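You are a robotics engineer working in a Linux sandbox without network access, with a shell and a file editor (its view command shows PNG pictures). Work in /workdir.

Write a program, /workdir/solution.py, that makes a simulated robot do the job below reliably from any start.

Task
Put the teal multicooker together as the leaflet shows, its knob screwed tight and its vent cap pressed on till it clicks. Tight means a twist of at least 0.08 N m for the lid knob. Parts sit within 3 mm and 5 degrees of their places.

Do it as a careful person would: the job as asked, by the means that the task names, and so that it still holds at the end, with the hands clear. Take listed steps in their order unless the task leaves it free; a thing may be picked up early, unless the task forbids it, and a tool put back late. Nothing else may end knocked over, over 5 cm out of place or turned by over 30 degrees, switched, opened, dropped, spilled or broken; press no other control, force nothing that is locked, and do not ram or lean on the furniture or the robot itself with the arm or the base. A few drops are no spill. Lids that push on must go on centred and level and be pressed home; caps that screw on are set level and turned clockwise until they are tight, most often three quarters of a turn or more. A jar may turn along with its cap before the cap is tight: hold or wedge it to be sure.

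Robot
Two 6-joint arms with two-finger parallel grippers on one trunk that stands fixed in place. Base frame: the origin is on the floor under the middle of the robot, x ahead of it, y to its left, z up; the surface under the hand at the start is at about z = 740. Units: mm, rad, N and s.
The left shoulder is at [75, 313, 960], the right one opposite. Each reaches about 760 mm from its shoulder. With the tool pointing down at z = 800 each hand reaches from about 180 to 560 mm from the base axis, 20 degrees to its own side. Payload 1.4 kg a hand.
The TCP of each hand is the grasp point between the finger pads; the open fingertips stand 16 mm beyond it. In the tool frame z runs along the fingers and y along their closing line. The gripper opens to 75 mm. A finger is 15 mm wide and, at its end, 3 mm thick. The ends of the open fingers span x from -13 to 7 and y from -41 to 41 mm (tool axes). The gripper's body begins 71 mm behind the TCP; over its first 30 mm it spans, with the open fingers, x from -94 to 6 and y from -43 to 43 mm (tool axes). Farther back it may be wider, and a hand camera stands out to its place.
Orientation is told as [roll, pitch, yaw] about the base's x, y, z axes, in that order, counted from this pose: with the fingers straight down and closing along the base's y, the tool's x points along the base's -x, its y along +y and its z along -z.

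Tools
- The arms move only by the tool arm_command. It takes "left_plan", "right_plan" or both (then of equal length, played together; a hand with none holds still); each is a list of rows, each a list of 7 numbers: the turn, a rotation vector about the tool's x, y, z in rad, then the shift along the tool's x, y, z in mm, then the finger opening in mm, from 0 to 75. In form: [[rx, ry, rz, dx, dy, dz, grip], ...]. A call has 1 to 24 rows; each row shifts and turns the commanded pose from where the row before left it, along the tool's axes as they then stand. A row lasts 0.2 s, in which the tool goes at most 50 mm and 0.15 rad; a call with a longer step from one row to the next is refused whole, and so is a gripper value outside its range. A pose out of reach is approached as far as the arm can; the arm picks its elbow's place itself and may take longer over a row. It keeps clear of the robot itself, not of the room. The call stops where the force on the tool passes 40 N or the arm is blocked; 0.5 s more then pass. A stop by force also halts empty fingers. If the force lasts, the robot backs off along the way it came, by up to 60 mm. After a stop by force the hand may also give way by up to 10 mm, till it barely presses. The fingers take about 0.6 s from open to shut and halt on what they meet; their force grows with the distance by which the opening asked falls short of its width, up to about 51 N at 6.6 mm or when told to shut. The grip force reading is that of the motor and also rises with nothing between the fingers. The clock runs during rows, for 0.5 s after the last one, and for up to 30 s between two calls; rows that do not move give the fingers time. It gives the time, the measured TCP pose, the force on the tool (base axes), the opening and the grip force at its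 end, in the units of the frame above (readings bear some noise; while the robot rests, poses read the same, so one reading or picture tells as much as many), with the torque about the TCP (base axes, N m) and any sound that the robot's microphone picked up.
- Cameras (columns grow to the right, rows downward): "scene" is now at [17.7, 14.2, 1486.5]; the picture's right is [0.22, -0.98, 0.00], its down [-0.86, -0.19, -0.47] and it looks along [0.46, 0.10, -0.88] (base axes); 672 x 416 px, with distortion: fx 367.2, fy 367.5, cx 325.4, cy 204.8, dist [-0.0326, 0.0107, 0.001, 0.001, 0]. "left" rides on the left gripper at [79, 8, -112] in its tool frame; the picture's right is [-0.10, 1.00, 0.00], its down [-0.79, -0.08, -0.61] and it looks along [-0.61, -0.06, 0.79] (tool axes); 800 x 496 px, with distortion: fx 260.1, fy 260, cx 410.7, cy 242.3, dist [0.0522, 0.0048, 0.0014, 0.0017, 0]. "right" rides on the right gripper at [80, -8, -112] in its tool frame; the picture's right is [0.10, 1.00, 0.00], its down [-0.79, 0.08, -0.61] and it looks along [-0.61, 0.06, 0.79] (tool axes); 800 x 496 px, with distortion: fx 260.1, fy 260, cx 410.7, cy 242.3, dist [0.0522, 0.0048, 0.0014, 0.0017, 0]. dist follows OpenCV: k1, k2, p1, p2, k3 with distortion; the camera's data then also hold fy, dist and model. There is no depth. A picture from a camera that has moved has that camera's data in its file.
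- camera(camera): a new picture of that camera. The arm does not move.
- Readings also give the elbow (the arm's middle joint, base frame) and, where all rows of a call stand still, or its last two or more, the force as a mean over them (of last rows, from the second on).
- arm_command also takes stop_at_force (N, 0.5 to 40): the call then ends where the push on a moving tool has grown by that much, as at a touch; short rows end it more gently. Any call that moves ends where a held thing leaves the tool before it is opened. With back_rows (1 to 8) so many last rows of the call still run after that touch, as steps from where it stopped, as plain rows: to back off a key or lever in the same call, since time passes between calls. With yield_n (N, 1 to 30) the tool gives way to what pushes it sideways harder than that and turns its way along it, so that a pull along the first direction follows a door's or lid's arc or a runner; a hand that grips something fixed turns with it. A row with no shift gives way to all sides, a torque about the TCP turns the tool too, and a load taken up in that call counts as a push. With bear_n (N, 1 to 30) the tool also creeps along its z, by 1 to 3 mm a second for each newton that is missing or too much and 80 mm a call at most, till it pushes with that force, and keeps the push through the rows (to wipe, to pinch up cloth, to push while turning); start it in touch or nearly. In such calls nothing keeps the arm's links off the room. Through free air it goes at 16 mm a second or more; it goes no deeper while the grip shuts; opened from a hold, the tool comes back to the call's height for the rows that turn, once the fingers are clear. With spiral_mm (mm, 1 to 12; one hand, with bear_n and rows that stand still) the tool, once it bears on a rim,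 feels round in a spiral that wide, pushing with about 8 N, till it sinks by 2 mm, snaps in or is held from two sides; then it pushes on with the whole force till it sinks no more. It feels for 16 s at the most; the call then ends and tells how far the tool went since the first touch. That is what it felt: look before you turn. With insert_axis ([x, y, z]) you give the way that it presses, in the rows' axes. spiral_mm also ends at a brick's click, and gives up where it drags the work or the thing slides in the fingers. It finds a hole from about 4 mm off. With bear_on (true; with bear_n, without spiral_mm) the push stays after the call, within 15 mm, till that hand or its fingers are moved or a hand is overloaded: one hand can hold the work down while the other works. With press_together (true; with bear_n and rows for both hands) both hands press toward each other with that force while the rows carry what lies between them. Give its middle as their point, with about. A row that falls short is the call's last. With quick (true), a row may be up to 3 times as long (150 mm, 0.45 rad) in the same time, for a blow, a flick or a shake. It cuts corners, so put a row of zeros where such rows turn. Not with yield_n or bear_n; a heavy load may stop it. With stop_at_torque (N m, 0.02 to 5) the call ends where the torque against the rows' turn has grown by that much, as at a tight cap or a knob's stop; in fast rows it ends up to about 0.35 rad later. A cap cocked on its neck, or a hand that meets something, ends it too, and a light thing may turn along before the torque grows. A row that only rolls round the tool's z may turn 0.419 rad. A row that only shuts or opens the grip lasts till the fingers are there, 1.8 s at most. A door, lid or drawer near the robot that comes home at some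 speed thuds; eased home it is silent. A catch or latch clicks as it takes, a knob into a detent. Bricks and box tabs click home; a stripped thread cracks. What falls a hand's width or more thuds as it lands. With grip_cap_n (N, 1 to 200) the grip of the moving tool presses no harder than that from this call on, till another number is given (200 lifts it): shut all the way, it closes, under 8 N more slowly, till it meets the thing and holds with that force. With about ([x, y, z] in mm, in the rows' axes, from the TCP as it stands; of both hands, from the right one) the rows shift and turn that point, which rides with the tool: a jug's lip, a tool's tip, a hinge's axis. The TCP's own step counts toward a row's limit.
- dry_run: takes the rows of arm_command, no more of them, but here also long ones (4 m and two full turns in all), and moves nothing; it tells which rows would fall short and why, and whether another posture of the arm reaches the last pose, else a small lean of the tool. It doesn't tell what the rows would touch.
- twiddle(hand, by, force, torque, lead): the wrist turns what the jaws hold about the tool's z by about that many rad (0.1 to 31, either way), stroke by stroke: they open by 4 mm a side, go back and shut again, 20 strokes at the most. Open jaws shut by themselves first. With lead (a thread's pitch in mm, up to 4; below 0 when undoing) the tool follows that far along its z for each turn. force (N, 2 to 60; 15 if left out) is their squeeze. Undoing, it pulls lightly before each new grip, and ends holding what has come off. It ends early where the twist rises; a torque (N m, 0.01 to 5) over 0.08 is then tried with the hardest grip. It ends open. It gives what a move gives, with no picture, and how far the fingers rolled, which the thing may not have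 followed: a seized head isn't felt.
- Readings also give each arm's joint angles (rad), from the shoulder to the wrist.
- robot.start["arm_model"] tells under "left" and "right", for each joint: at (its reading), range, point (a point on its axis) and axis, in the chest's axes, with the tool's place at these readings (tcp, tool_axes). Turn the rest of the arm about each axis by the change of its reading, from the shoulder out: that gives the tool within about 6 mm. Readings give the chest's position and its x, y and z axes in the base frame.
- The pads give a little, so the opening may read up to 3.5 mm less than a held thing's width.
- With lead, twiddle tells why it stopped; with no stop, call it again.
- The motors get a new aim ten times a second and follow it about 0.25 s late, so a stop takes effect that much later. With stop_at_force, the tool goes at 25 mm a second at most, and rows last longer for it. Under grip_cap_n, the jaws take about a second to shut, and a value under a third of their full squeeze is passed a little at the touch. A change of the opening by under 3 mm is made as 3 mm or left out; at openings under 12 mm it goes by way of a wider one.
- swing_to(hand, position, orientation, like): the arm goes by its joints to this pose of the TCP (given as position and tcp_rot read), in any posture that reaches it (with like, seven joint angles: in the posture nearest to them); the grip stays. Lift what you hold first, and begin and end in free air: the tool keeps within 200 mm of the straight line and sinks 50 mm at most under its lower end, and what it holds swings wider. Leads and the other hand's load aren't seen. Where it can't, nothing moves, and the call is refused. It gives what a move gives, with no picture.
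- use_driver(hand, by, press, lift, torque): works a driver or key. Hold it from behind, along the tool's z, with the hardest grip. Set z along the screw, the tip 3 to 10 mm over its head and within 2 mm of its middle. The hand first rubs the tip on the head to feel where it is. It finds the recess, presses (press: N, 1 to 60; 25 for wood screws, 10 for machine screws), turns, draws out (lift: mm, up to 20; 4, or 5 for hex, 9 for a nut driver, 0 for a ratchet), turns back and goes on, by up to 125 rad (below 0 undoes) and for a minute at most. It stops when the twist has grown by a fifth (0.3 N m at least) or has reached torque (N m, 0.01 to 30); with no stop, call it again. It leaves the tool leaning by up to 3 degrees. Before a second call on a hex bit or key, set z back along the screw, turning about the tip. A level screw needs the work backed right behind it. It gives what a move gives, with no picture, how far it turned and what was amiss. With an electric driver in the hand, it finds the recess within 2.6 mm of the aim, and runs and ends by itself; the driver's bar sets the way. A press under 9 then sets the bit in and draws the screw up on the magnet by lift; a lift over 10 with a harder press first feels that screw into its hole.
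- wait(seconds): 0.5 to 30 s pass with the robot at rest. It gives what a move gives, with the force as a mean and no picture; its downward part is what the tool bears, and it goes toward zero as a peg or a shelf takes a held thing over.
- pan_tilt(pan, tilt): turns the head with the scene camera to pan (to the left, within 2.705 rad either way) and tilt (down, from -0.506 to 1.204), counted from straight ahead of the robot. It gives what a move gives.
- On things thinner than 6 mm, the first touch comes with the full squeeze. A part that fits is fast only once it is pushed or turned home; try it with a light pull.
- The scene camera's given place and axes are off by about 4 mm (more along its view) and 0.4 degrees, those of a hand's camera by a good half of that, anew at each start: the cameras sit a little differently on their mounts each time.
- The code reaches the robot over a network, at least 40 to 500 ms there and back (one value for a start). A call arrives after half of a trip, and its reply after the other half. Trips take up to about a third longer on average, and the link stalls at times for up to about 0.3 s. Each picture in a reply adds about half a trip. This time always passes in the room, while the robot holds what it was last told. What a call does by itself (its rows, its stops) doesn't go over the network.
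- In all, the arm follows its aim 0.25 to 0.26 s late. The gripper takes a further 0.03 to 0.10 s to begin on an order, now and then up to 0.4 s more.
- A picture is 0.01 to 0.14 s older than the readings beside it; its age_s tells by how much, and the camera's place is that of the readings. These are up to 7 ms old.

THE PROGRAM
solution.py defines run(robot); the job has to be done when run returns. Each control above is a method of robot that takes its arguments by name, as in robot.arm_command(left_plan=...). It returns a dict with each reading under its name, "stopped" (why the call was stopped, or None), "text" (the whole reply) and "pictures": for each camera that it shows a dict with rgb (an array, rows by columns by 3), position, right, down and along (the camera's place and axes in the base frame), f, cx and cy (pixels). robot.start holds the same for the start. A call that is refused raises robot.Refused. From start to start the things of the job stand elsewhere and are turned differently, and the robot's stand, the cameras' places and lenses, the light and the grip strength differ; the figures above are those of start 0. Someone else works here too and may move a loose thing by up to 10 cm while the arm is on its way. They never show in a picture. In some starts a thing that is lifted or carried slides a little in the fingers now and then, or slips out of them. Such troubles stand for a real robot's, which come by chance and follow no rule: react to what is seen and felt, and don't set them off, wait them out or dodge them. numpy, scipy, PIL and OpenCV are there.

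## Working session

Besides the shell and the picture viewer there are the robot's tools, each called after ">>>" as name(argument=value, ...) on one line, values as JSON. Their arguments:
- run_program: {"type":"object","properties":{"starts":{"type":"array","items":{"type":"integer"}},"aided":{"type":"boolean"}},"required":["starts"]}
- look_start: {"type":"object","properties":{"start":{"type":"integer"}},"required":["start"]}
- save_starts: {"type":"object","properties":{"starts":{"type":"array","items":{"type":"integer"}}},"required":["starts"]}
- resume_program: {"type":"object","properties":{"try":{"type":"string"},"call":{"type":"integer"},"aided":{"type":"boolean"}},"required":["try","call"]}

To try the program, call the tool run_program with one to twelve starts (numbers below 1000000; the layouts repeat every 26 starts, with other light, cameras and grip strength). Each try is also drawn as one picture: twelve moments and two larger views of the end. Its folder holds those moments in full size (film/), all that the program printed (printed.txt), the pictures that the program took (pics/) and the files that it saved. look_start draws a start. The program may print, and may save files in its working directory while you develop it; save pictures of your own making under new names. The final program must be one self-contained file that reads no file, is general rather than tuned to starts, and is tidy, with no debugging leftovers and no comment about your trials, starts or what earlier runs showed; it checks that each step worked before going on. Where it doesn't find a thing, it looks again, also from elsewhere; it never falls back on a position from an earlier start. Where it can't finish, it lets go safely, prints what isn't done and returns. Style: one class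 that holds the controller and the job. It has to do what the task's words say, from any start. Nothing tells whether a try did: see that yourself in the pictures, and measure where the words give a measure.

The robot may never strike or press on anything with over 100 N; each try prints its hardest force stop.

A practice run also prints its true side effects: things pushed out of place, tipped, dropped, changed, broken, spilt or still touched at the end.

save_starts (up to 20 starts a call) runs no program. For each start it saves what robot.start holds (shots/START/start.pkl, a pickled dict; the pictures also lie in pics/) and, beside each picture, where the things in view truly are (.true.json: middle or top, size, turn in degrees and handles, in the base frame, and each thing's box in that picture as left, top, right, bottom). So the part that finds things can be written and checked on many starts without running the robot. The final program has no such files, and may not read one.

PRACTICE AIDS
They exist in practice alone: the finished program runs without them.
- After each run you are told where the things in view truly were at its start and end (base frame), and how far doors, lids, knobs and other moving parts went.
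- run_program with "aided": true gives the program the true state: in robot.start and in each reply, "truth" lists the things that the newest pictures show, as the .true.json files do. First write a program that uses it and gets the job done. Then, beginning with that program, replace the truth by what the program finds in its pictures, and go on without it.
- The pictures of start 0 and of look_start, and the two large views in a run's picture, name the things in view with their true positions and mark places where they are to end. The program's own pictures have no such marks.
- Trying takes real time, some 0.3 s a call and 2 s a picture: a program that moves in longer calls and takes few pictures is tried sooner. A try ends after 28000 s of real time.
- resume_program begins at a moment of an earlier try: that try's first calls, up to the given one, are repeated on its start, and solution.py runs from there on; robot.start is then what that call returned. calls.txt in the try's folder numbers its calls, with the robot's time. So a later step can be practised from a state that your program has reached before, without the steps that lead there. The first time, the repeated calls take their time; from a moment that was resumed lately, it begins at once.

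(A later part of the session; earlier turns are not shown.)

```bash
cd /workdir; cat src/b_see.py
```

```text
Setback = RuntimeError


class Assembler:
    """The controller and the job."""

    def __init__(self, robot):
        self.robot = robot
        self.random = np.random.default_rng(0)
        self.bounds = None
        self.gains = {}
        self.heard = ""
        self.searched = False
        self.front_lead = 0.0
        self.arms = {hand: self.make_arm(hand, robot.start) for hand in HANDS}
        self.parts = {name: self.make_part(name, 54 + 6 * i + np.arange(6)) for i, name in enumerate(SHAPES)}
        self.start_filter()

    def make_part(self, name, rows):
        """pose is None while the part is lost or merged into the lid, and last is where it was before. aimed tells
        whether its turn is sure, enough is the share of its edges that a close look has to show, and refuted lists
        the places where that failed."""
        return SimpleNamespace(
            name=name, rows=rows, shape=SHAPES[name], grips=GRIPS[name], period=PERIODS.get(name, 0.0), pose=None,
            last=None, refuted=[], riders=[], holder=None, aimed=False, seated=False, merged=False, fallen=False,
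            proud=0.0, play=1.7, enough=0.5 if name == "pot" else 0.55,
            failures={key: np.zeros(len(self.TILTS)) for key in itertools.product(HANDS, (False, True))})

    # ------------------------------------------------------------ the arms

    def make_arm(self, hand, start):
        """The arm's dimensions from its model: a turning base, three joints in one plane and a wrist."""
        model, joints = start["arm_model"][hand], [0, 1, 3, 4, 5, 6]
        at, limits, points, axes = (np.array(model[key], float)[joints] for key in ("at", "range", "point", "axis"))
        points = points + start["chest position"]
        tool = frame(np.add(model["tcp"], start["chest position"]),
                     Rotation.from_matrix(np.transpose(model["tool_axes"])).as_matrix())
        heading = np.arctan2(-axes[1, 0], axes[1, 1])
        plane = upright(points[0], heading)
        flat = carry(invert(plane), points)
        along = (points[5] - points[4]) @ axes[4]
        wrist = points[4] + along * axes[4]
        links = np.diff(np.vstack([flat[1:4], carry(invert(plane), [wrist])]), axis=0)
        arm = SimpleNamespace(
            hand=hand, rows=24 * HANDS.index(hand) + np.arange(24), base=points[0], shoulder=flat[1] * [1, 0, 1],
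            lengths=norm(links), wrist=carry(invert(tool), [wrist])[0], signs=np.ones(6), zeros=np.zeros(6),
            limits=limits, held=None, opening=40.0, bias=np.zeros(6), push=0.0, skew=np.zeros(3))
        arm.signs[[0, 4, 5]] = np.sign([axes[0, 2], axes[4] @ plane[:3, 0], axes[5] @ tool[:3, 2]])
        arm.zeros = at - self.joints_for(arm, tool)
        self.take_readings(arm, start)
        arm.aim = arm.joints
        arm.mount = invert(arm.read) @ self.given_pose(start["pictures"][hand])
        return arm

    @staticmethod
    def links_at(arm, joints):
        """The frames at base, shoulder, elbow, forearm's end, wrist and TCP."""
        angles = (joints - arm.zeros) * arm.signs
        steps = [arm.base, arm.shoulder, *np.outer(arm.lengths, UP)]
        poses = [np.eye(4)]
        for k, axis in enumerate((2, 1, 1, 1, 0)):
            poses.append(poses[-1] @ frame(steps[k], turn(np.multiply.outer(angles[..., k], np.eye(3)[axis]))))
        poses.append(poses[-1] @ upright((0, 0, 0), angles[..., 5]) @ frame(-arm.wrist))
        return np.stack(poses[1:], axis=-3)

    @staticmethod
    def joints_for(arm, tool):
        """The joint angles that put the TCP at a pose; NaN where it is out of reach."""
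        wrist = carry(tool, [arm.wrist])[..., 0, :] - arm.base
        heading = np.arctan2(wrist[..., 1], wrist[..., 0])
        axes = turn(np.multiply.outer(-heading, UP)) @ tool[..., :3, :3]
        pitch = np.arctan2(axes[..., 0, 2], axes[..., 2, 2]) % (2 * np.pi)
        lean = -np.arcsin(np.clip(axes[..., 1, 2], -1, 1))
        roll = np.arctan2(axes[..., 1, 0], axes[..., 1, 1])
        upper, fore, last = arm.lengths
        out = np.hypot(wrist[..., 0], wrist[..., 1]) - arm.shoulder[0] - last * np.sin(pitch)
        high = wrist[..., 2] - arm.shoulder[2] - last * np.cos(pitch)
        with np.errstate(invalid="ignore"):
            elbow = np.arccos((out ** 2 + high ** 2 - upper ** 2 - fore ** 2) / (2 * upper * fore))
        shoulder = np.arctan2(out, high) - np.arctan2(fore * np.sin(elbow), upper + fore * np.cos(elbow))
        return np.stack([heading, shoulder, elbow, pitch - shoulder - elbow, lean, roll], -1) * arm.signs + arm.zeros

    def take_readings(self, arm, reply):
        """arm.skew is by how much the TCP that follows from a picture's data differs from that of a reply."""
        axes = Rotation.from_euler("xyz", reply[arm.hand + "_tcp_rot"]).as_matrix() @ FINGERS_DOWN
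        self.set_read_pose(arm, frame(reply[arm.hand + "_position"], axes) @ frame(arm.skew))
        arm.gap = reply[arm.hand + "_finger_gap"]

    def set_read_pose(self, arm, pose):
        joints = self.joints_for(arm, pose)
        if np.isfinite(joints).all():
            arm.joints = joints
        arm.read = pose

    # ---------------------------------------------------------- the filter
    # Rows of an arm: joint offsets, base error, camera mount error, and a wobble of the hand that is
    # forgotten as the arm moves. Then the scene camera's error, and the error of each part's pose.

    WOBBLE = np.array([0.6, 0.6, 0.6, 0.003, 0.003, 0.003])
    ARM_ERRORS = np.r_[0.007, 0.008, 0.008, 0.05, 0.035, 0.05, 15, 15, 6, 0.005, 0.005, 0.005,
                       2.5, 2.5, 3.0, 0.004, 0.004, 0.004, WOBBLE]

    def start_filter(self):
        self.errors = np.zeros(54)
        self.cover = np.diag(np.r_[self.ARM_ERRORS, self.ARM_ERRORS, 4, 4, 7, 0.007, 0.007, 0.007,
                                   np.zeros(6 * len(self.parts))] ** 2)
        for arm in self.arms.values():
            arm.seen_at = arm.joints
            slope = self.slope_of(lambda: self.tool(arm), arm.rows)
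            self.update(slope, np.diag([1 / 6.0 ** 2] * 3 + [0] * 3), np.zeros(6), np.zeros((6, 6)))

    def doubt_arm(self, arm, share):
        """Takes back some of what was learnt about the arm: so much of its first uncertainty is added."""
        self.cover[arm.rows[:12], arm.rows[:12]] += (share * self.ARM_ERRORS[:12]) ** 2

    def true_links(self, arm, joints):
        error = self.errors[arm.rows]
        links = self.base_error(arm) @ self.links_at(arm, joints + error[:6])
        links[..., 5, :, :] = links[..., 5, :, :] @ twist(error[18:])
        return links

    def base_error(self, arm):
        return frame(arm.base) @ twist(self.errors[arm.rows[6:12]]) @ frame(-arm.base)

    def tool(self, arm):
        """Where the TCP truly is."""
        return self.true_links(arm, arm.joints)[5]

    def joints_to_reach(self, arm, tool):
        """The joint readings at which the TCP truly is at this pose."""
        error = self.errors[arm.rows]
        return self.joints_for(arm, invert(self.base_error(arm)) @ tool @ invert(twist(error[18:]))) - error[:6]

    def limits_of(self, arm):
        """The lowest and the highest joint readings: the true angles, too, have to stay in range."""
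        offsets = self.errors[arm.rows[:6]]
        return arm.limits[:, 0] - np.minimum(offsets, 0), arm.limits[:, 1] - np.maximum(offsets, 0)

    def place_of(self, part):
        return self.tool(part.holder) @ part.pose if part.holder else part.pose

    def eye_of(self, view):
        if view.arm is None:
            return view.given @ twist(self.errors[48:54])
        return self.tool(view.arm) @ view.arm.mount @ twist(self.errors[view.arm.rows[12:18]])

    def slope_of(self, pose_now, rows):
        """How a pose changes, in its own axes, with these rows of the errors."""
        slope, back = np.zeros((6, len(self.cover))), invert(pose_now())
        for row in rows:
            self.errors[row] += 1e-4
            slope[:, row] = twist_of(back @ pose_now()) / 1e-4
            self.errors[row] -= 1e-4
        return slope

    def update(self, slope, information, pull, noise):
        shared = self.cover @ slope.T
        gain = shared @ np.linalg.inv(np.eye(6) + information @ (slope @ shared + noise))
        change = gain @ pull
        self.cover -= gain @ information @ shared.T
        self.cover = (self.cover + self.cover.T) / 2
        self.errors += change[:54]
        for part in self.known_parts():
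            part.pose = part.pose @ twist(change[part.rows])

    def known_parts(self):
        return [part for part in self.parts.values() if part.pose is not None]

    def load_of(self, part):
        """The part and all that is seated on it."""
        load = {part.name: part}
        for other in self.known_parts():
            if other.seated and not other.holder and SEATS[other.name].under in load:
                load[other.name] = other
        return list(load.values())

    def allow(self, part, spread):
        """Allows that the part, with all that is on it, has made a move of this covariance."""
        moves = np.zeros((len(self.cover), 6))
        for other in self.load_of(part):
            moves[other.rows] = adjoint(invert(other.pose) @ part.pose)
            moves[other.rows[5]] *= bool(other.period)
        self.cover += moves @ spread @ moves.T

    def loosen(self, part, shift, tilt=0.0, yaw=0.0, rise=0.0):
        self.allow(part, np.diag([shift, shift, rise, tilt, tilt, yaw * bool(part.period)]) ** 2)

    def rest(self, part):
        """Takes it as given that the part lies level on its seat."""
        seat = SEATS[part.name]
        under = self.parts[seat.under]
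        relative = invert(under.pose) @ part.pose
        wanted = upright(seat.place + part.proud * UP, yaw_of(relative))
        slope = np.zeros((6, len(self.cover)))
        slope[:, part.rows], slope[:, under.rows] = np.eye(6), -adjoint(invert(relative))
        information = np.diag([1 / 3, 1 / 3, 1 / (0.25 + seat.proud / 4), 1 / 0.003, 1 / 0.003, 0]) ** 2
        self.update(slope, information, information @ twist_of(invert(relative) @ wanted), np.zeros((6, 6)))

    def put(self, part, pose, shift, holder=None, **doubt):
        """Starts the part's estimate anew; a held part's pose is told in the tool's frame."""
        part.pose, part.holder = pose, holder
        self.cover[part.rows, :] = self.cover[:, part.rows] = 0
        self.loosen(part, shift, **doubt)

    def hand_over(self, part, holder):
        """Tells the part's pose from now on in this arm's tool frame, or with None in the base frame."""
        arm, old = holder or part.holder, part.pose

        def pose_now():
            return (invert(self.tool(arm)) if holder else self.tool(arm)) @ old

        change = np.eye(len(self.cover))
        change[part.rows] += self.slope_of(pose_now, arm.rows)
        self.cover = change @ self.cover @ change.T
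        part.pose, part.holder, arm.held = pose_now(), holder, holder and part

    # -------------------------------------------------------- the pictures

    @staticmethod
    def given_pose(picture):
        axes = np.array([picture[key] for key in ("right", "down", "along")], float).T
        return frame(picture["position"], Rotation.from_matrix(axes).as_matrix())

    @staticmethod
    def pixels(view, points):
        """Pixels of points in the camera's frame; far off the picture for those that it cannot see."""
        depth = np.maximum(points[..., 2], 1e-3)
        x, y = points[..., 0] / depth, points[..., 1] / depth
        k1, k2, p1, p2 = view.dist[:4]
        square = np.minimum(x * x + y * y, 4.0)
        scale = 1 + k1 * square + k2 * square ** 2
        bent = np.stack([x * scale + 2 * p1 * x * y + p2 * (square + 2 * x * x),
                         y * scale + 2 * p2 * x * y + p1 * (square + 2 * y * y)], -1)
        return np.where(square[..., None] < 4, bent * view.focal + view.centre, -1000.0)

    @staticmethod
    def sample(image, pixels):
        flat = pixels.reshape(len(pixels), -1, 2).astype(np.float32)
        return cv2.remap(image, flat, None, cv2.INTER_LINEAR).reshape(pixels.shape[:-1] + image.shape[2:])

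    def make_view(self, camera, picture):
        view = SimpleNamespace(
            camera=camera, arm=self.arms.get(camera), given=self.given_pose(picture), dist=picture["dist"],
            focal=np.array([picture["f"], picture["fy"]]), centre=np.array([picture["cx"], picture["cy"]]))
        if view.arm:
            read = view.given @ invert(view.arm.mount)
            view.arm.skew += 0.6 * np.clip((invert(view.arm.read) @ read)[:3, 3], -1, 1)
            self.set_read_pose(view.arm, read)
            self.forget_wobble(view.arm)
        rgb = picture["rgb"].astype(np.float32)
        view.open = self.open_pixels(view, rgb.shape[:2])
        view.rgb = rgb * self.white_balance(view, rgb)
        view.slopes = []
        for blur in (0.7, 2.0):
            smooth = cv2.GaussianBlur(self.opponents(view.rgb), (0, 0), blur)
            view.slopes.append([cv2.Sobel(smooth, -1, *way, scale=(0.5 + 0.7 * blur) / 8) for way in ((1, 0), (0, 1))])
        return view

    @staticmethod
    def opponents(rgb):
        """Brightness, yellow against blue, and green against red."""
        mix = np.array([[1 / 3, 0.75, -1.1], [1 / 3, 0.75, 1.1], [1 / 3, -1.5, 0]], np.float32)
        return rgb.astype(np.float32) @ mix

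    @staticmethod
    def warmth(rgb):
        return (rgb[..., 0] - rgb[..., 2]) / (rgb[..., 0] + rgb[..., 2] + 30)

    def forget_wobble(self, arm):
        kept = 0.97 * np.exp(-np.abs(arm.joints - arm.seen_at).sum() / 0.5)
        rows, arm.seen_at = arm.rows[18:], arm.joints
        self.errors[rows] *= kept
        self.cover[rows, :] *= kept
        self.cover[:, rows] *= kept
        self.cover[rows, rows] += (1 - kept ** 2) * self.WOBBLE ** 2

    def open_pixels(self, view, size):
        """1 where the picture isn't covered by an arm; the camera's own fingers are left to the ray casts."""
        grid = np.stack(np.meshgrid(np.arange(1.5, size[1], 4), np.arange(1.5, size[0], 4)), -1)
        bent = ((grid - view.centre) / view.focal).reshape(-1, 1, 2)
        flat = cv2.undistortPoints(bent, np.eye(3), np.array(view.dist))
        rays = np.c_[flat[:, 0], np.ones(len(flat))]
        rays = rays @ self.eye_of(view)[:3, :3].T / norm(rays)[:, None]
        eye, hidden = self.eye_of(view)[:3, 3], np.zeros(len(rays), bool)
        for arm in self.arms.values():
            if arm is view.arm:
                tool = self.tool(arm)
                hidden |= np.isfinite(first_hit(RAIL, carry(invert(tool), [eye])[0], rays @ tool[:3, :3])[0])
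            else:
                balls, radii = self.balls_of(arm, arm.joints, arm.gap)
                hidden |= (rays @ (balls - eye).T > np.sqrt(np.abs(norm(balls - eye) ** 2 - (radii + 10) ** 2))).any(1)
        mask = 1 - hidden.reshape(grid.shape[:2]).astype(np.float32)
        mask[[0, -1]] = mask[:, [0, -1]] = 0
< truncated lines 296-368 >
...lect([faint, dark | vivid | wooden], [0.4, 1.0], 0.7))

    def projected(self, view, edges, relative):
        """The edges' pixels, their normals, and how the pixels move with a twist of the part."""
        pixels = self.pixels(view, carry(relative, edges.points))
        moves = [np.eye(3)[k] for k in range(3)] + [np.cross(np.eye(3)[k], edges.points) for k in range(3)]
        slope = np.stack([(self.pixels(view, carry(relative, edges.points + 1e-4 * move)) - pixels) / 1e-4
                          for move in moves], -1)
        along = np.einsum("nij,nj->ni", slope[..., :3], edges.directions)
        return pixels, along[:, ::-1] * [1, -1] / np.maximum(norm(along), 1e-9)[:, None], slope

    def evidence(self, view, edges, pixels, normals, level=0):
        """How strongly the picture shows each edge at its row of pixels."""
        right, down = (self.sample(image, pixels) for image in view.slopes[level])
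        nx, ny = normals.T[:, :, None, None]
        across, along = right * nx + down * ny, right * ny - down * nx
        change, either = edges.change[:, None], edges.either[:, None]
        signed = (across * change).sum(-1) - 0.5 * np.abs((along * change).sum(-1))
        return np.maximum(signed, either * np.maximum(np.abs(across[..., 0]) - 0.5 * np.abs(along[..., 0]), 0))

    def nearest_edges(self, view, edges, pixels, normals, window):
        """The distance along its normal to each edge in the picture, and how sure that is."""
        steps = np.arange(-window - 1, window + 1.01, 0.5)
        profile = self.evidence(view, edges, pixels[:, None] + steps[:, None] * normals[:, None], normals)
        inner = profile[:, 2:-2]
        peaks = (inner >= profile[:, 1:-3]) & (inner > profile[:, 3:-1])
        merit = peaks * inner / (inner + 6) * np.exp(-0.5 * (steps[2:-2] / (0.6 * window)) ** 2)
        best, each = merit.argmax(1) + 2, np.arange(len(pixels))
        low, top, high = (profile[each, best + k] for k in (-2, 0, 2))
        offset = steps[best] + np.clip(0.5 * (low - high) / np.minimum(low - 2 * top + high, -1e-6), -0.5, 0.5)
        return offset, (merit.max(1) > 0) * top ** 2 / (top ** 2 + 2.5 ** 2)

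    def rough_fit(self, view, edges, relative, cover):
        """Searches the likely twists of the part for the one that lays its edges best on the picture."""
        pixels, normals, slope = self.projected(view, edges, relative)
        values, vectors = np.linalg.eigh(cover)
        root = vectors * np.sqrt(np.maximum(values, 0))
        spread = np.sqrt(np.square(np.einsum("ni,nij->nj", normals, slope) @ root).sum(1).mean())
        if spread < 1.0:
            return np.zeros(6)
        some = self.random.permutation(len(pixels))[:110]
        edges = SimpleNamespace(**{key: value[some] for key, value in vars(edges).items()})
        draws = 1.3 * self.random.standard_normal((int(np.clip(60 * spread ** 2, 300, 5000)), 6))
        for level, width in ((1, 3.0), (1, 1.5), (0, 0.8), (0, 0)):
            tried = pixels[some, None] + np.einsum("nij,kj->nki", slope[some] @ root, draws)
            strength = self.evidence(view, edges, tried, normals[some], level)
            merit = edges.trust @ (strength / (strength + 4)) / edges.trust.sum() - 0.004 * np.square(draws).sum(1)
            best = draws[np.argsort(-merit)[:8]]
            scatter = self.random.standard_normal((320, 6)) * min(width / spread, 0.7)
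            draws = np.vstack([best, np.repeat(best, 40, 0) + scatter])
        return root @ best[0]

    def fine_fit(self, view, edges, relative, cover, change, windows):
        """Pulls the edges onto those of the picture: the twist, what the picture tells, and the share found."""
        for window in windows:
            pixels, normals, slope = self.projected(view, edges, relative @ twist(change))
            offset, sure = self.nearest_edges(view, edges, pixels, normals, window)
            slope = np.einsum("ni,nij->nj", normals, slope)
            wanted, miss = offset + slope @ change, offset
            for _ in range(3):
                weight = edges.trust * sure / (1 + (miss / (0.3 * window)) ** 2) ** 2 / 0.8 ** 2
                information, pull = slope.T @ (slope * weight[:, None]), slope.T @ (weight * wanted)
                change = cover @ np.linalg.solve(np.eye(6) + information @ cover, pull)
                miss = wanted - slope @ change
        found, sought = edges.trust @ (sure * (np.abs(miss) < 1.1)), edges.trust.sum()
        return SimpleNamespace(change=change, information=information, pull=pull, share=found / sought, sought=sought,
                               support=found - sought / 2)

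    MODEL_NOISE = np.diag([0.3, 0.3, 0.3, 0.003, 0.003, 0.004]) ** 2

    def model_noise(self, view, part, pose):
        """How far a fit may be off however well the edges agree: more from afar, and in a small part's distance."""
        sight = carry(invert(pose), [self.eye_of(view)[:3, 3]])[0] - part.shape.middle
        distance = np.r_[sight, 0, 0, 0] * 0.25 / part.shape.size
        return self.MODEL_NOISE * max(1.0, norm(sight) / 180) ** 2 + np.outer(distance, distance)

    def slope_in_view(self, view, part):
        """How the part's pose as the camera sees it changes with the filter's rows."""
        rows = view.arm.rows if view.arm else np.arange(48, 54)
        if part.holder is view.arm and view.arm:
            rows = rows[12:18]
        elif part.holder:
            rows = np.r_[rows, part.holder.rows]
        slope = self.slope_of(lambda: invert(self.eye_of(view)) @ self.place_of(part), rows)
        slope[:, part.rows] = np.eye(6)
        return slope

    def fit(self, view, part, pose, cover):
        """Fits the part's edges near a pose; None where too little of it is in sight."""
        relative, edges = invert(self.eye_of(view)) @ pose, self.edges_of(view, part, pose)
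        if edges.trust.sum() < 8:
            return None
        fit = SimpleNamespace(change=self.rough_fit(view, edges, relative, cover))
        wide = norm(relative[:3, 3]) < 4 * part.shape.size and np.trace(cover[:3, :3]) > 50
        for windows in ((8, 6, 4.5), (3.5, 2.5), (2, 2))[0 if wide else 1:]:
            edges = self.edges_of(view, part, pose @ twist(fit.change))
            if edges.trust.sum() < 8:
                return None
            fit = self.fine_fit(view, edges, relative, cover, fit.change, windows)
        fit.pose = pose @ twist(fit.change)
        if fit.change @ np.linalg.solve(cover, fit.change) > 45:
            fit.share = min(fit.share, 0.4)
        return fit

    def cover_in_view(self, view, part):
        slope = self.slope_in_view(view, part)
        return slope, slope @ self.cover @ slope.T + self.model_noise(view, part, self.place_of(part))

    def best_fit(self, view, part, cover, tries):
        """The best of a few fits near the part's estimate."""
        best = self.fit(view, part, self.place_of(part), cover)
        for _ in range(tries - 1):
            if best and best.share < 0.72:
                other = self.fit(view, part, self.place_of(part), cover)
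                best = other if other and other.share > best.share else best
        return best

    @staticmethod
    def clearly_better(fit, former):
        """Whether a fit finds far more of the part's edges, and not just by hiding the others."""
        share = fit.share * min(fit.sought / (0.9 * former.sought), 1)
        return fit.support > 5 and share > max(0.56, former.share + 0.15)

    def measure(self, view, part, wanted=False):
        """Fits the part near its estimate and keeps a good fit. A wanted part may also have made a sudden move, and
        one that has fallen may lie askew on another.

        Returns the share of its edges that were found, or None if it is out of sight.
        """
        slope, cover = self.cover_in_view(view, part)
        fit = self.best_fit(view, part, cover, 3 if wanted else 1)
        if wanted and fit and fit.share < 0.75:
            sinking = np.r_[self.place_of(part)[2, :3], 0, 0, 0] * 9.0 * bool(part.holder)
            jump = 15 ** 2 * self.slack_of(part) + np.outer(sinking, sinking)
            jump += part.fallen * np.diag([7, 7, 10, 12 * DEG, 12 * DEG, 0]) ** 2
            far = self.best_fit(view, part, cover + jump, 2)
            if far and self.clearly_better(far, fit):
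                self.allow(part, jump)
                fit = far
        if fit and fit.share >= (part.enough if wanted else 0.65):
            self.update(slope, fit.information, fit.pull, self.model_noise(view, part, fit.pose))
        return fit and fit.share

    def measure_yaw(self, view, part):
        """Scores every turn that the part may have, and keeps the one that the picture clearly bears out. A turn
        that was taken as sure gives way only to a far better one nearby."""
        scores, yaws = self.vent_scores(view, part) if part.name == "lid" else self.outline_scores(view, part)
        yaw = wrap(yaws[scores.argmax()], part.period)
        if part.aimed and (abs(yaw) > 25 * DEG or scores.max() < max(3, 2 * scores[0])):
            return
        if scores.max() > scores[np.abs(wrap(yaws - yaw, part.period)) > 25 * DEG].max(initial=0) + 1:
            self.reframe(part, upright((0, 0, 0), yaw))
            self.loosen(part, 0.5, yaw=(2 if part.shape is SHAPES["lid"] else 8) * DEG)
            view.shares[part.name] = self.measure(view, part, wanted=True)
            part.aimed |= (view.shares[part.name] or 0) >= part.enough

    def check_front(self, view):
        """Adds up how much better the pictures show the cooker as believed than back to front, and keeps the better."""
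        cooker, about = self.parts["cooker"], upright((0, 0, 0), np.pi)
        fits = [self.fit(view, cooker, pose, self.MODEL_NOISE) for pose in self.place_of(cooker) @ [np.eye(4), about]]
        if all(fits):
            self.front_lead += fits[0].support - fits[1].support
        if self.front_lead < 0:
            self.reframe(cooker, about)
            self.front_lead = -self.front_lead

    def reframe(self, part, pose):
        """Moves the part's estimate, with its uncertainty, to a pose told in its own frame."""
        part.pose, change = part.pose @ pose, adjoint(invert(pose))
        self.cover[part.rows, :] = change @ self.cover[part.rows, :]
        self.cover[:, part.rows] = self.cover[:, part.rows] @ change.T

    def vent_scores(self, view, lid):
        """For each turn of the lid, how well the vent's red cap or dark mouth shows where it would be."""
        yaws, around = np.arange(360) * DEG, np.arange(8) * 45 * DEG
        eye, places = self.eye_of(view), self.place_of(lid) @ upright((0, 0, 0), yaws)
        capped = self.parts["cap"].merged
        top, radii = (35.0, (4.0, 8.0)) if capped else (VENT_TOP, (1.2, 3.5))
        spots = [(VENT_X + out + r * np.cos(angle), r * np.sin(angle), top)
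                 for out in (-1.6, -0.8, 0, 0.8, 1.6) for r in radii for angle in around]
        rgb = self.sample(view.rgb, self.pixels(view, carry(invert(eye) @ places, spots))).reshape(360, -1, 2, 8, 3)
        if capped:
            redness = (rgb[..., 0] - rgb[..., 1]) / (rgb[..., 0] + rgb[..., 1] + 30)
            return 3 * np.clip((redness - 0.15) / 0.15, 0, 1).mean((1, 2, 3)), yaws
        mouth, lip = np.moveaxis(rgb.mean(-1), 2, 0)
        contrast = np.sort((lip - mouth) / (lip + mouth + 20), -1)[..., :2].mean(-1).max(1)
        rays = carry(places, [(VENT_X, 0, VENT_TOP)])[:, 0] - eye[:3, 3]
        return contrast / 0.07 * (self.cast(view, rays)[0] > norm(rays) - 6), yaws

    def outline_scores(self, view, part):
        """For each turn of the part, how many of its edges the picture shows."""
        self.loosen(part, 2.0)
        cover = self.cover_in_view(view, part)[1]
        cover[5, :] = cover[:, 5] = 0
        cover[5, 5] = (8 * DEG) ** 2
        pose, found = self.place_of(part), [(0.0, 0.0)]
        for yaw in np.arange(0, part.period - 1e-6, 15 * DEG):
            axes = np.kron(np.eye(2), turn(yaw * UP))
            fit = self.fit(view, part, pose @ upright((0, 0, 0), yaw), axes.T @ cover @ axes)
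            if fit:
                found.append((fit.support / 2.5, yaw + fit.change[5]))
        return np.array(found).T

    def measure_fingers(self, view):
        """Finds how the hand camera sits on the hand from the edges of the fingers."""
        arm = view.arm
        lines = np.vstack([np.add(FINGER_EDGES, [0, arm.gap / 2, 0]) * [1, side, 1] for side in (-1, 1)])
        ways = np.repeat(lines[:, 1] - lines[:, 0], 12, 0)
        points = np.repeat(lines[:, 0], 12, 0) + np.tile(np.linspace(0, 1, 12), 4)[:, None] * ways
        finger_first = np.repeat([False, True, True, False], 12)
        edges = self.expect(points, ways / norm(ways)[:, None], *np.where([finger_first, ~finger_first], ROBOT, STEEL))
        relative = invert(self.eye_of(view)) @ self.tool(arm)
        slope = self.slope_of(lambda: invert(self.eye_of(view)) @ self.tool(arm), arm.rows[12:18])
        cover = slope @ self.cover @ slope.T
        change = self.rough_fit(view, edges, relative, cover)
        fit = self.fine_fit(view, edges, relative, cover, change, (3, 2, 2))
        if fit.share > 0.75:
            self.update(slope, fit.information, fit.pull, 2 * self.MODEL_NOISE)
        return fit.share

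    def slack_of(self, part):
        """The spread of the small moves that the part makes unnoticed: in the hand it sinks and swings, and flat
        sides stay on the pads."""
        if not part.holder:
            shift = 0.1 if part.seated else 0.35
            return np.diag([shift, shift, 0, 0, 0, 0.004 * bool(part.period)]) ** 2
        tool = invert(part.pose)
        pads, angle = carry(tool, [PAD])[0], 0.3 * DEG * (part.shape.size / 70) ** 2
        axes = tool[:3, :3] * ([0.25, 1, 0.15] if part.name in FLAT_SIDED else 1)
        moves = [np.r_[np.cross(pads, axis), axis] * angle for axis in axes.T]
        moves = np.vstack([moves, np.diag([0.08, 0.08, 0.35, 0, 0, 0])]) * [1, 1, 1, 1, 1, bool(part.period)]
        return moves.T @ moves

    def measure_all(self, view, wanted=()):
        """Measures the wanted parts and those that are well in sight, the large and near ones first."""
        back, shares = invert(self.eye_of(view)), {}
        middles = {part.name: carry(back @ self.place_of(part), [part.shape.middle]) for part in self.known_parts()}
        sizes = {name: self.parts[name].shape.size / norm(middle[0]) for name, middle in middles.items()}
        for name in sorted(sizes, key=sizes.get, reverse=True):
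            part, in_sight = self.parts[name], self.sample(view.open, self.pixels(view, middles[name]))[0] > 0.9
            if name in wanted or not part.holder and (not view.arm or in_sight and sizes[name] > 0.04):
                self.allow(part, self.slack_of(part) * (1 if part.holder or part.seated else 0.2))
                shares[name] = self.measure(view, part, name in wanted)
        return shares
```

```bash
cd /workdir; sed -n 294,370p src/b_see.py; cat src/c_find.py
```

```text
        mask = 1 - hidden.reshape(grid.shape[:2]).astype(np.float32)
        mask[[0, -1]] = mask[:, [0, -1]] = 0
        return cv2.resize(mask, size[::-1])

    def white_balance(self, view, rgb):
        """Gains that give the bare table its usual colour."""
        x0, y0, y1 = (self.bounds.front, self.bounds.right, self.bounds.left) if self.bounds else (320, -400, 450)
        spots = table_grid(np.arange(x0 + 15, x0 + 380, 15), np.arange(y0 + 15, y1, 15))
        eye = self.eye_of(view)
        pixels = self.pixels(view, carry(invert(eye), spots))
        bare = (self.sample(view.open, pixels) > 0.9) & (self.cast(view, spots - eye[:3, 3])[1] == WOOD)
        colours = self.sample(rgb, pixels)[bare]
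        gains = self.gains.get(view.camera, np.ones(3))
        warmth = self.warmth(colours * gains)
        if len(colours) > 40 and (np.percentile(warmth, 80) > 0.15 or view.camera not in self.gains):
            wood = colours[np.abs(warmth - np.percentile(warmth, 80)) < 0.035]
            gains = self.gains[view.camera] = COLOURS[WOOD] / np.maximum(np.median(wood, 0), 20)
        return gains.astype(np.float32)

    def cast(self, view, rays, bodies=None):
        """Depth and colour of what the camera should see along rays given in the base frame."""
        eye, rays = self.eye_of(view)[:3, 3], rays / norm(rays)[:, None]
        if bodies is None:
            bodies = [(part.shape, self.place_of(part)) for part in self.known_parts()]
        if view.arm:
            bodies = bodies + [(FINGER, self.finger_pose(view.arm, side)) for side in (-1, 1)]
        depth, colour = np.full(len(rays), np.inf), np.full(len(rays), WOOD)
        for shape, pose in bodies:
            back = invert(pose)
            reach, paint = first_hit(shape, carry(back, [eye])[0], rays @ back[:3, :3].T)
            depth, colour = np.minimum(depth, reach), np.where(reach < depth, paint, colour)
        return depth, colour

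    def finger_pose(self, arm, side):
        return self.tool(arm) @ frame((0, side * arm.gap / 2, 0), np.diag([1, side, 1]))

    # ------------------------------------------------ fitting parts to edges

    def edges_of(self, view, part, pose):
        """The part's edges that the camera sees at this pose, with the change of colour to expect at each."""
        eye = self.eye_of(view)
        relative = invert(eye) @ pose
        scale = norm(carry(relative, [part.shape.middle])[0]) / view.focal[0]
        points, directions = outline_points(part.shape, invert(relative)[:3, 3], max(3.5 * scale, 1.5))
        inside = self.sample(view.open, self.pixels(view, carry(relative, points))) > 0.9
        points, directions = points[inside], directions[inside]
        rays = carry(pose, points) - eye[:3, 3]
        across = np.cross(directions @ pose[:3, :3].T, rays)
        across *= (norm(rays) / np.maximum(norm(across), 1e-9) / view.focal[0])[:, None]
        bodies = [(other.shape, pose if other is part else self.place_of(other)) for other in self.known_parts()]
        if part.pose is None:
            bodies += [(part.shape, pose)] + [(rider.shape, pose @ place) for rider, place in part.riders]
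        fan = np.vstack([rays + step * across for step in (-1.8, -0.3, 0.3, 1.8)])
        depth, colour = (a.reshape(4, -1) for a in self.cast(view, fan, bodies))
        behind = depth[1:3] - norm(rays)
        keep = (behind.max(0) > -1.2) & (behind.min(0) < 0.6 + 2 * scale) & (colour != ROBOT).all(0)
        keep &= (colour[0] == colour[1]) & (colour[2] == colour[3])
        keep &= (behind.min(0) > -8) | (behind.max(0) > 1e3)
        keep &= (colour[1] != colour[2]) | (behind.max(0) > 4 + 4 * scale)
        return self.expect(points[keep], directions[keep], colour[1, keep], colour[2, keep])

    def expect(self, points, directions, before, after):
        """Dark or strongly coloured stuff gives an edge a known sign; elsewhere brightness may go either way. The
        cooker's lining mirrors a dark part, which then hardly shows against it."""
        sides = np.array([before, after])
        dark = np.isin(sides, (BLACK, SHADE, ROBOT)).any(0) & (before != after)
        vivid = np.isin(sides, (TEAL, RED)).any(0) & (before != after)
        wooden = (sides == WOOD).any(0)
        change = self.opponents(COLOURS[after] - COLOURS[before])
        change[:, 0] *= np.where(dark, 1, 0.2)
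        change *= ((dark | vivid | wooden) / np.maximum(norm(change), 1e-6))[:, None]
        faint = (before == after) | dark & (sides == LINING).any(0)
        return SimpleNamespace(points=points, directions=directions, change=change,
                               either=np.select([dark | vivid, wooden], [0, 0.4], 0.7),
                               trust=np.select([faint, dark | vivid | wooden], [0.4, 1.0], 0.7))

    def projected(self, view, edges, relative):

    # ------------------------------------------------------- finding parts

    CELL = 2.5
    PLAN = np.stack(np.meshgrid(np.arange(100, 1000, CELL), np.arange(-800, 850, CELL), [TABLE_Z], indexing="ij"),
                    -1)[:, :, 0]

    def plan_view(self, view):
        """The picture laid on the table's plane: for each colour, from -1 (not it) to 1 (it), 0 where hidden."""
        pixels = self.pixels(view, carry(invert(self.eye_of(view)), self.PLAN))
        rgb = self.sample(cv2.GaussianBlur(view.rgb, (0, 0), 0.6), pixels)
        light, warm = rgb.mean(-1), self.warmth(rgb)
        teal = (rgb[..., 1] - rgb[..., 0]) / (rgb[..., 1] + rgb[..., 0] + 30)

        def above(value, level, width):
            return np.clip((value - level) / width, -1, 1)

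        plain = np.minimum(above(-warm, -0.185, 0.04), above(-teal, -0.08, 0.04))
        maps = {WOOD: np.minimum.reduce([above(warm, 0.185, 0.04), above(teal, -0.25, 0.05), above(light, 60, 20)]),
                TEAL: above(teal, 0.06, 0.06), RED: above(-teal, 0.25, 0.1),
                BLACK: np.minimum(above(-light, -85, 25), above(-np.abs(teal), -0.2, 0.05)),
                **dict.fromkeys((WHITE, STEEL, LINING), np.minimum(plain, above(light, 85, 25))),
                GREY: np.minimum.reduce([plain, above(light, 40, 15), above(-light, -140, 30)]),
                SHADE: np.minimum(plain, above(-light, -160, 30)), "seen": 1.0}
        seen = self.sample(view.open, pixels)
        return {colour: (value * seen).astype(np.float32) for colour, value in maps.items()}

    def find_table(self, maps):
        """The table's front and side edges, where the wood ends."""
        xs, ys = self.PLAN[:, 0, 0], self.PLAN[0, :, 1]

        def steps(profile):
            return np.convolve(profile, np.r_[np.ones(8), 0, -np.ones(8)], "same")

        wood = np.maximum(maps[WOOD], 0)
        front = xs[np.where((xs > 170) & (xs < 420), steps(wood[:, np.abs(ys - 50) < 400].mean(1)), -np.inf).argmax()]
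        across = steps(wood[(xs > front) & (xs < front + 400)].mean(0))
        likely = (np.abs(np.subtract.outer(ys, ys) - TABLE_WIDTH) < 25) & (np.abs(ys + 500) < 150)
        pairs = np.where(likely, -np.subtract.outer(across, across), -np.inf)
        left, right = ys[list(np.unravel_index(pairs.argmax(), pairs.shape))]
        return SimpleNamespace(front=front, right=right, left=left)

    def clear_known(self, view, maps):
        """The maps without what the known parts cover, and without the background around the table."""
        seen = self.cast(view, self.PLAN.reshape(-1, 3) - self.eye_of(view)[:3, 3])[1].reshape(self.PLAN.shape[:2])
        free = cv2.erode((seen == WOOD).astype(np.float32), np.ones((3, 3)))
        x, y, table = self.PLAN[..., 0], self.PLAN[..., 1], self.bounds
        top = (x > table.front) & (x < table.front + 490) & (y > table.right) & (y < table.left)
        around = {colour: np.minimum(value, 0.3) for colour, value in maps.items()}
        around.update({WOOD: 0, "seen": maps["seen"]})
        return {colour: np.where(top, value, around[colour]) * free for colour, value in maps.items()}

    def match(self, view, maps, shape, pose, reach):
        """Slides the part's outline over the maps around a pose. Returns the best score, up to 1, and its pose."""
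        eye, origin = self.eye_of(view)[:3, 3], self.PLAN[0, 0, :2]
        corners = carry(pose, shape.corners)
        if corners[:, 2].max() > eye[2] - 40:
            return -1.0, pose
        shadow = eye[:2] + (corners[:, :2] - eye[:2]) * ((eye[2] - TABLE_Z) / (eye[2] - corners[:, 2:]))
        steps, size = int(reach / self.CELL), np.array(self.PLAN.shape[:2])
        low = np.clip(((shadow.min(0) - origin) / self.CELL).astype(int) - 5, steps, size - steps)
        high = np.clip(((shadow.max(0) - origin) / self.CELL).astype(int) + 7, steps, size - steps)
        if (high - low).min() < 8:
            return -1.0, pose
        patch = self.PLAN[low[0]:high[0], low[1]:high[1]]
        rays = (patch.reshape(-1, 3) - eye) @ pose[:3, :3]
        depth, colour = first_hit(shape, carry(invert(pose), [eye])[0], rays / norm(rays)[:, None])
        body, colour = np.isfinite(depth).reshape(patch.shape[:2]), colour.reshape(patch.shape[:2])
        if not body.any():
            return -1.0, pose
        rim = (cv2.dilate(body.astype(np.uint8), np.ones((9, 9))) > 0) & ~body
        paints = np.unique(colour[body])
        weights = {paint: body & (colour == paint) for paint in paints}
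        total = sum(np.sqrt(weight.sum()) for weight in weights.values())
        weights = {paint: 0.7 * weight / np.sqrt(weight.sum()) / total for paint, weight in weights.items()}
        weights[WOOD] = 0.3 * rim / max(rim.sum(), 1)
        window = np.s_[low[0] - steps:high[0] + steps, low[1] - steps:high[1] + steps]
        scores = sum(cv2.matchTemplate(maps[paint][window], weight.astype(np.float32), cv2.TM_CCORR)
                     for paint, weight in weights.items())
        seen = cv2.matchTemplate(maps["seen"][window], sum(weights.values()).astype(np.float32), cv2.TM_CCORR)
        scores /= np.maximum(seen, 0.65)
        scale = self.CELL * (eye[2] - corners[:, 2].mean()) / (eye[2] - TABLE_Z)
        moves = (np.stack(np.indices(scores.shape), -1) - steps) * scale
        x, y, table = pose[0, 3] + moves[..., 0], pose[1, 3] + moves[..., 1], self.bounds
        scores[(x < table.front) | (x > table.front + 465) | (y < table.right) | (y > table.left)] = -1
        best = np.unravel_index(scores.argmax(), scores.shape)
        return float(scores[best]), shifted(pose, (*moves[best], 0))

    def search(self, view, maps, part):
        """The poses on the table where the part may stand, the best first."""
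        table, step = self.bounds, 130 if view.arm is None else 70
        cells = table_grid(np.arange(table.front + step / 2, table.front + 460, step),
                           np.arange(table.right + step / 2, table.left + step / 2, step))
        rough_yaws = (0, 90 * DEG) if part.name == "paddle" else (0,)
        rough = sorted((self.match(view, maps, part.shape, upright(cell, yaw), 0.65 * step)
                        for cell in cells for yaw in rough_yaws), key=lambda found: -found[0])
        places = []
        for score, pose in rough:
            if score > max(0.05, rough[0][0] - 0.3) and all(norm(pose[:3, 3] - p) > 25 for p in places):
                places.append(pose[:3, 3])
        yaws = np.arange(0, part.period, 15 * DEG) if part.period and part.name != "lid" else [0.0]
        if part.riders:
            yaws = yaw_of(part.last) + np.arange(-4, 5) * 15 * DEG
        found = [max((self.match(view, maps, part.shape, upright(place, yaw), 15) for yaw in yaws),
                     key=lambda found: found[0]) for place in places[:6 if part.name == "paddle" else 3]]
        return sorted(found, key=lambda found: -found[0])

    def sightings(self, view, maps, part):
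        """The fits of the part on the table that its colours and edges bear out. Against a pale background the
        colours don't tell how the paddle's blade is turned."""
        cover = np.diag([5, 5, 0, 0, 0, 8 * DEG * bool(part.period)]) ** 2 + self.MODEL_NOISE
        yaws = np.arange(6 if part.name == "paddle" else 1) * 30 * DEG
        for (score, pose), yaw in itertools.product(self.search(view, maps, part), yaws):
            refuted = sum(norm(pose[:2, 3] - place) < 25 for place in part.refuted) > 1
            likely = score > part.enough - 0.25 and not refuted
            fit = likely and self.fit(view, part, pose @ upright((0, 0, 0), yaw), cover)
            if fit and fit.share > part.enough and score + fit.share > part.enough + 0.5:
                yield score + fit.share, part, fit

    def find_parts(self, view):
        """Looks for the parts whose places aren't known: first those that no other can pass for, the surest first."""
        maps = self.plan_view(view)
        if self.bounds is None:
            self.bounds = self.find_table(maps)
        small = ("cap", "knob", "cup", "paddle")
        for names in (("cooker", "pot", "rack", "lid"), ("basket",), small, small):
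            missing = [part for part in self.missing() if part.name in names]
            free = self.clear_known(view, maps) if missing else None
            found = [entry for part in missing for entry in self.sightings(view, free, part)]
            for _, part, fit in sorted(found, key=lambda entry: -entry[0]):
                if part.pose is None and not self.overlaps(part, fit.pose):
                    self.adopt(view, part, fit)
        for part in self.missing():
            if part.last is not None and part.name in SEATS and self.parts[SEATS[part.name].under].pose is not None:
                self.find_on_seat(view, part)

    def find_on_seat(self, view, part):
        """Looks whether a part that was lost has come to lie on its seat, or askew above it."""
        seat, place = SEATS[part.name], self.seat_of(part)
        turned = 15 * DEG * (part.name in FLAT_SIDED)
        cover = np.diag([6, 6, 7, 7 * DEG, 7 * DEG, turned]) ** 2 + self.MODEL_NOISE
        fits = [self.fit(view, part, upright(place[:3, 3] + rise * UP, yaw_of(part.last)), cover)
                for rise in np.arange(0, seat.entry + 12, 6)]
        fit = max((fit for fit in fits if fit and fit.share > 0.7), key=lambda fit: fit.support, default=None)
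        if fit and norm((part.last - place)[:2, 3]) < 100:
            self.put(part, fit.pose, 3.0, tilt=2 * DEG, yaw=5 * DEG, rise=3.0)
            part.aimed, part.proud = not part.period, seat.proud
            part.seated = tilt_of(fit.pose) < 5 * DEG and fit.pose[2, 3] - place[2, 3] < seat.proud + 4
            if part.seated:
                self.rest(part)

    def overlaps(self, part, pose):
        """Whether the part could not stand there because of a part that is known."""
        return any(norm(other.pose[:2, 3] - pose[:2, 3]) < part.shape.girth + other.shape.girth - 8
                   for other in self.known_parts() if not other.holder and other is not part)

    def adopt(self, view, part, fit):
        """Takes a fit of a part that stands on the table as its new estimate."""
        pose = upright((*fit.pose[:2, 3], TABLE_Z), yaw_of(fit.pose))
        for rider, place in part.riders:
            self.put(rider, pose @ place, 1.0, tilt=0.2 * DEG, yaw=2 * DEG, rise=0.3)
        self.put(part, pose, 30.0, yaw=10 * DEG * (part.name != "lid"))
        self.update(self.slope_in_view(view, part), fit.information, fit.pull - fit.information @ fit.change,
                    self.model_noise(view, part, fit.pose))
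        if part.name == "cooker" and not part.riders:
            self.front_lead = 0.0
            self.check_front(view)
        part.aimed, part.riders = not part.period or part.name == "cooker" or bool(part.riders), []
```

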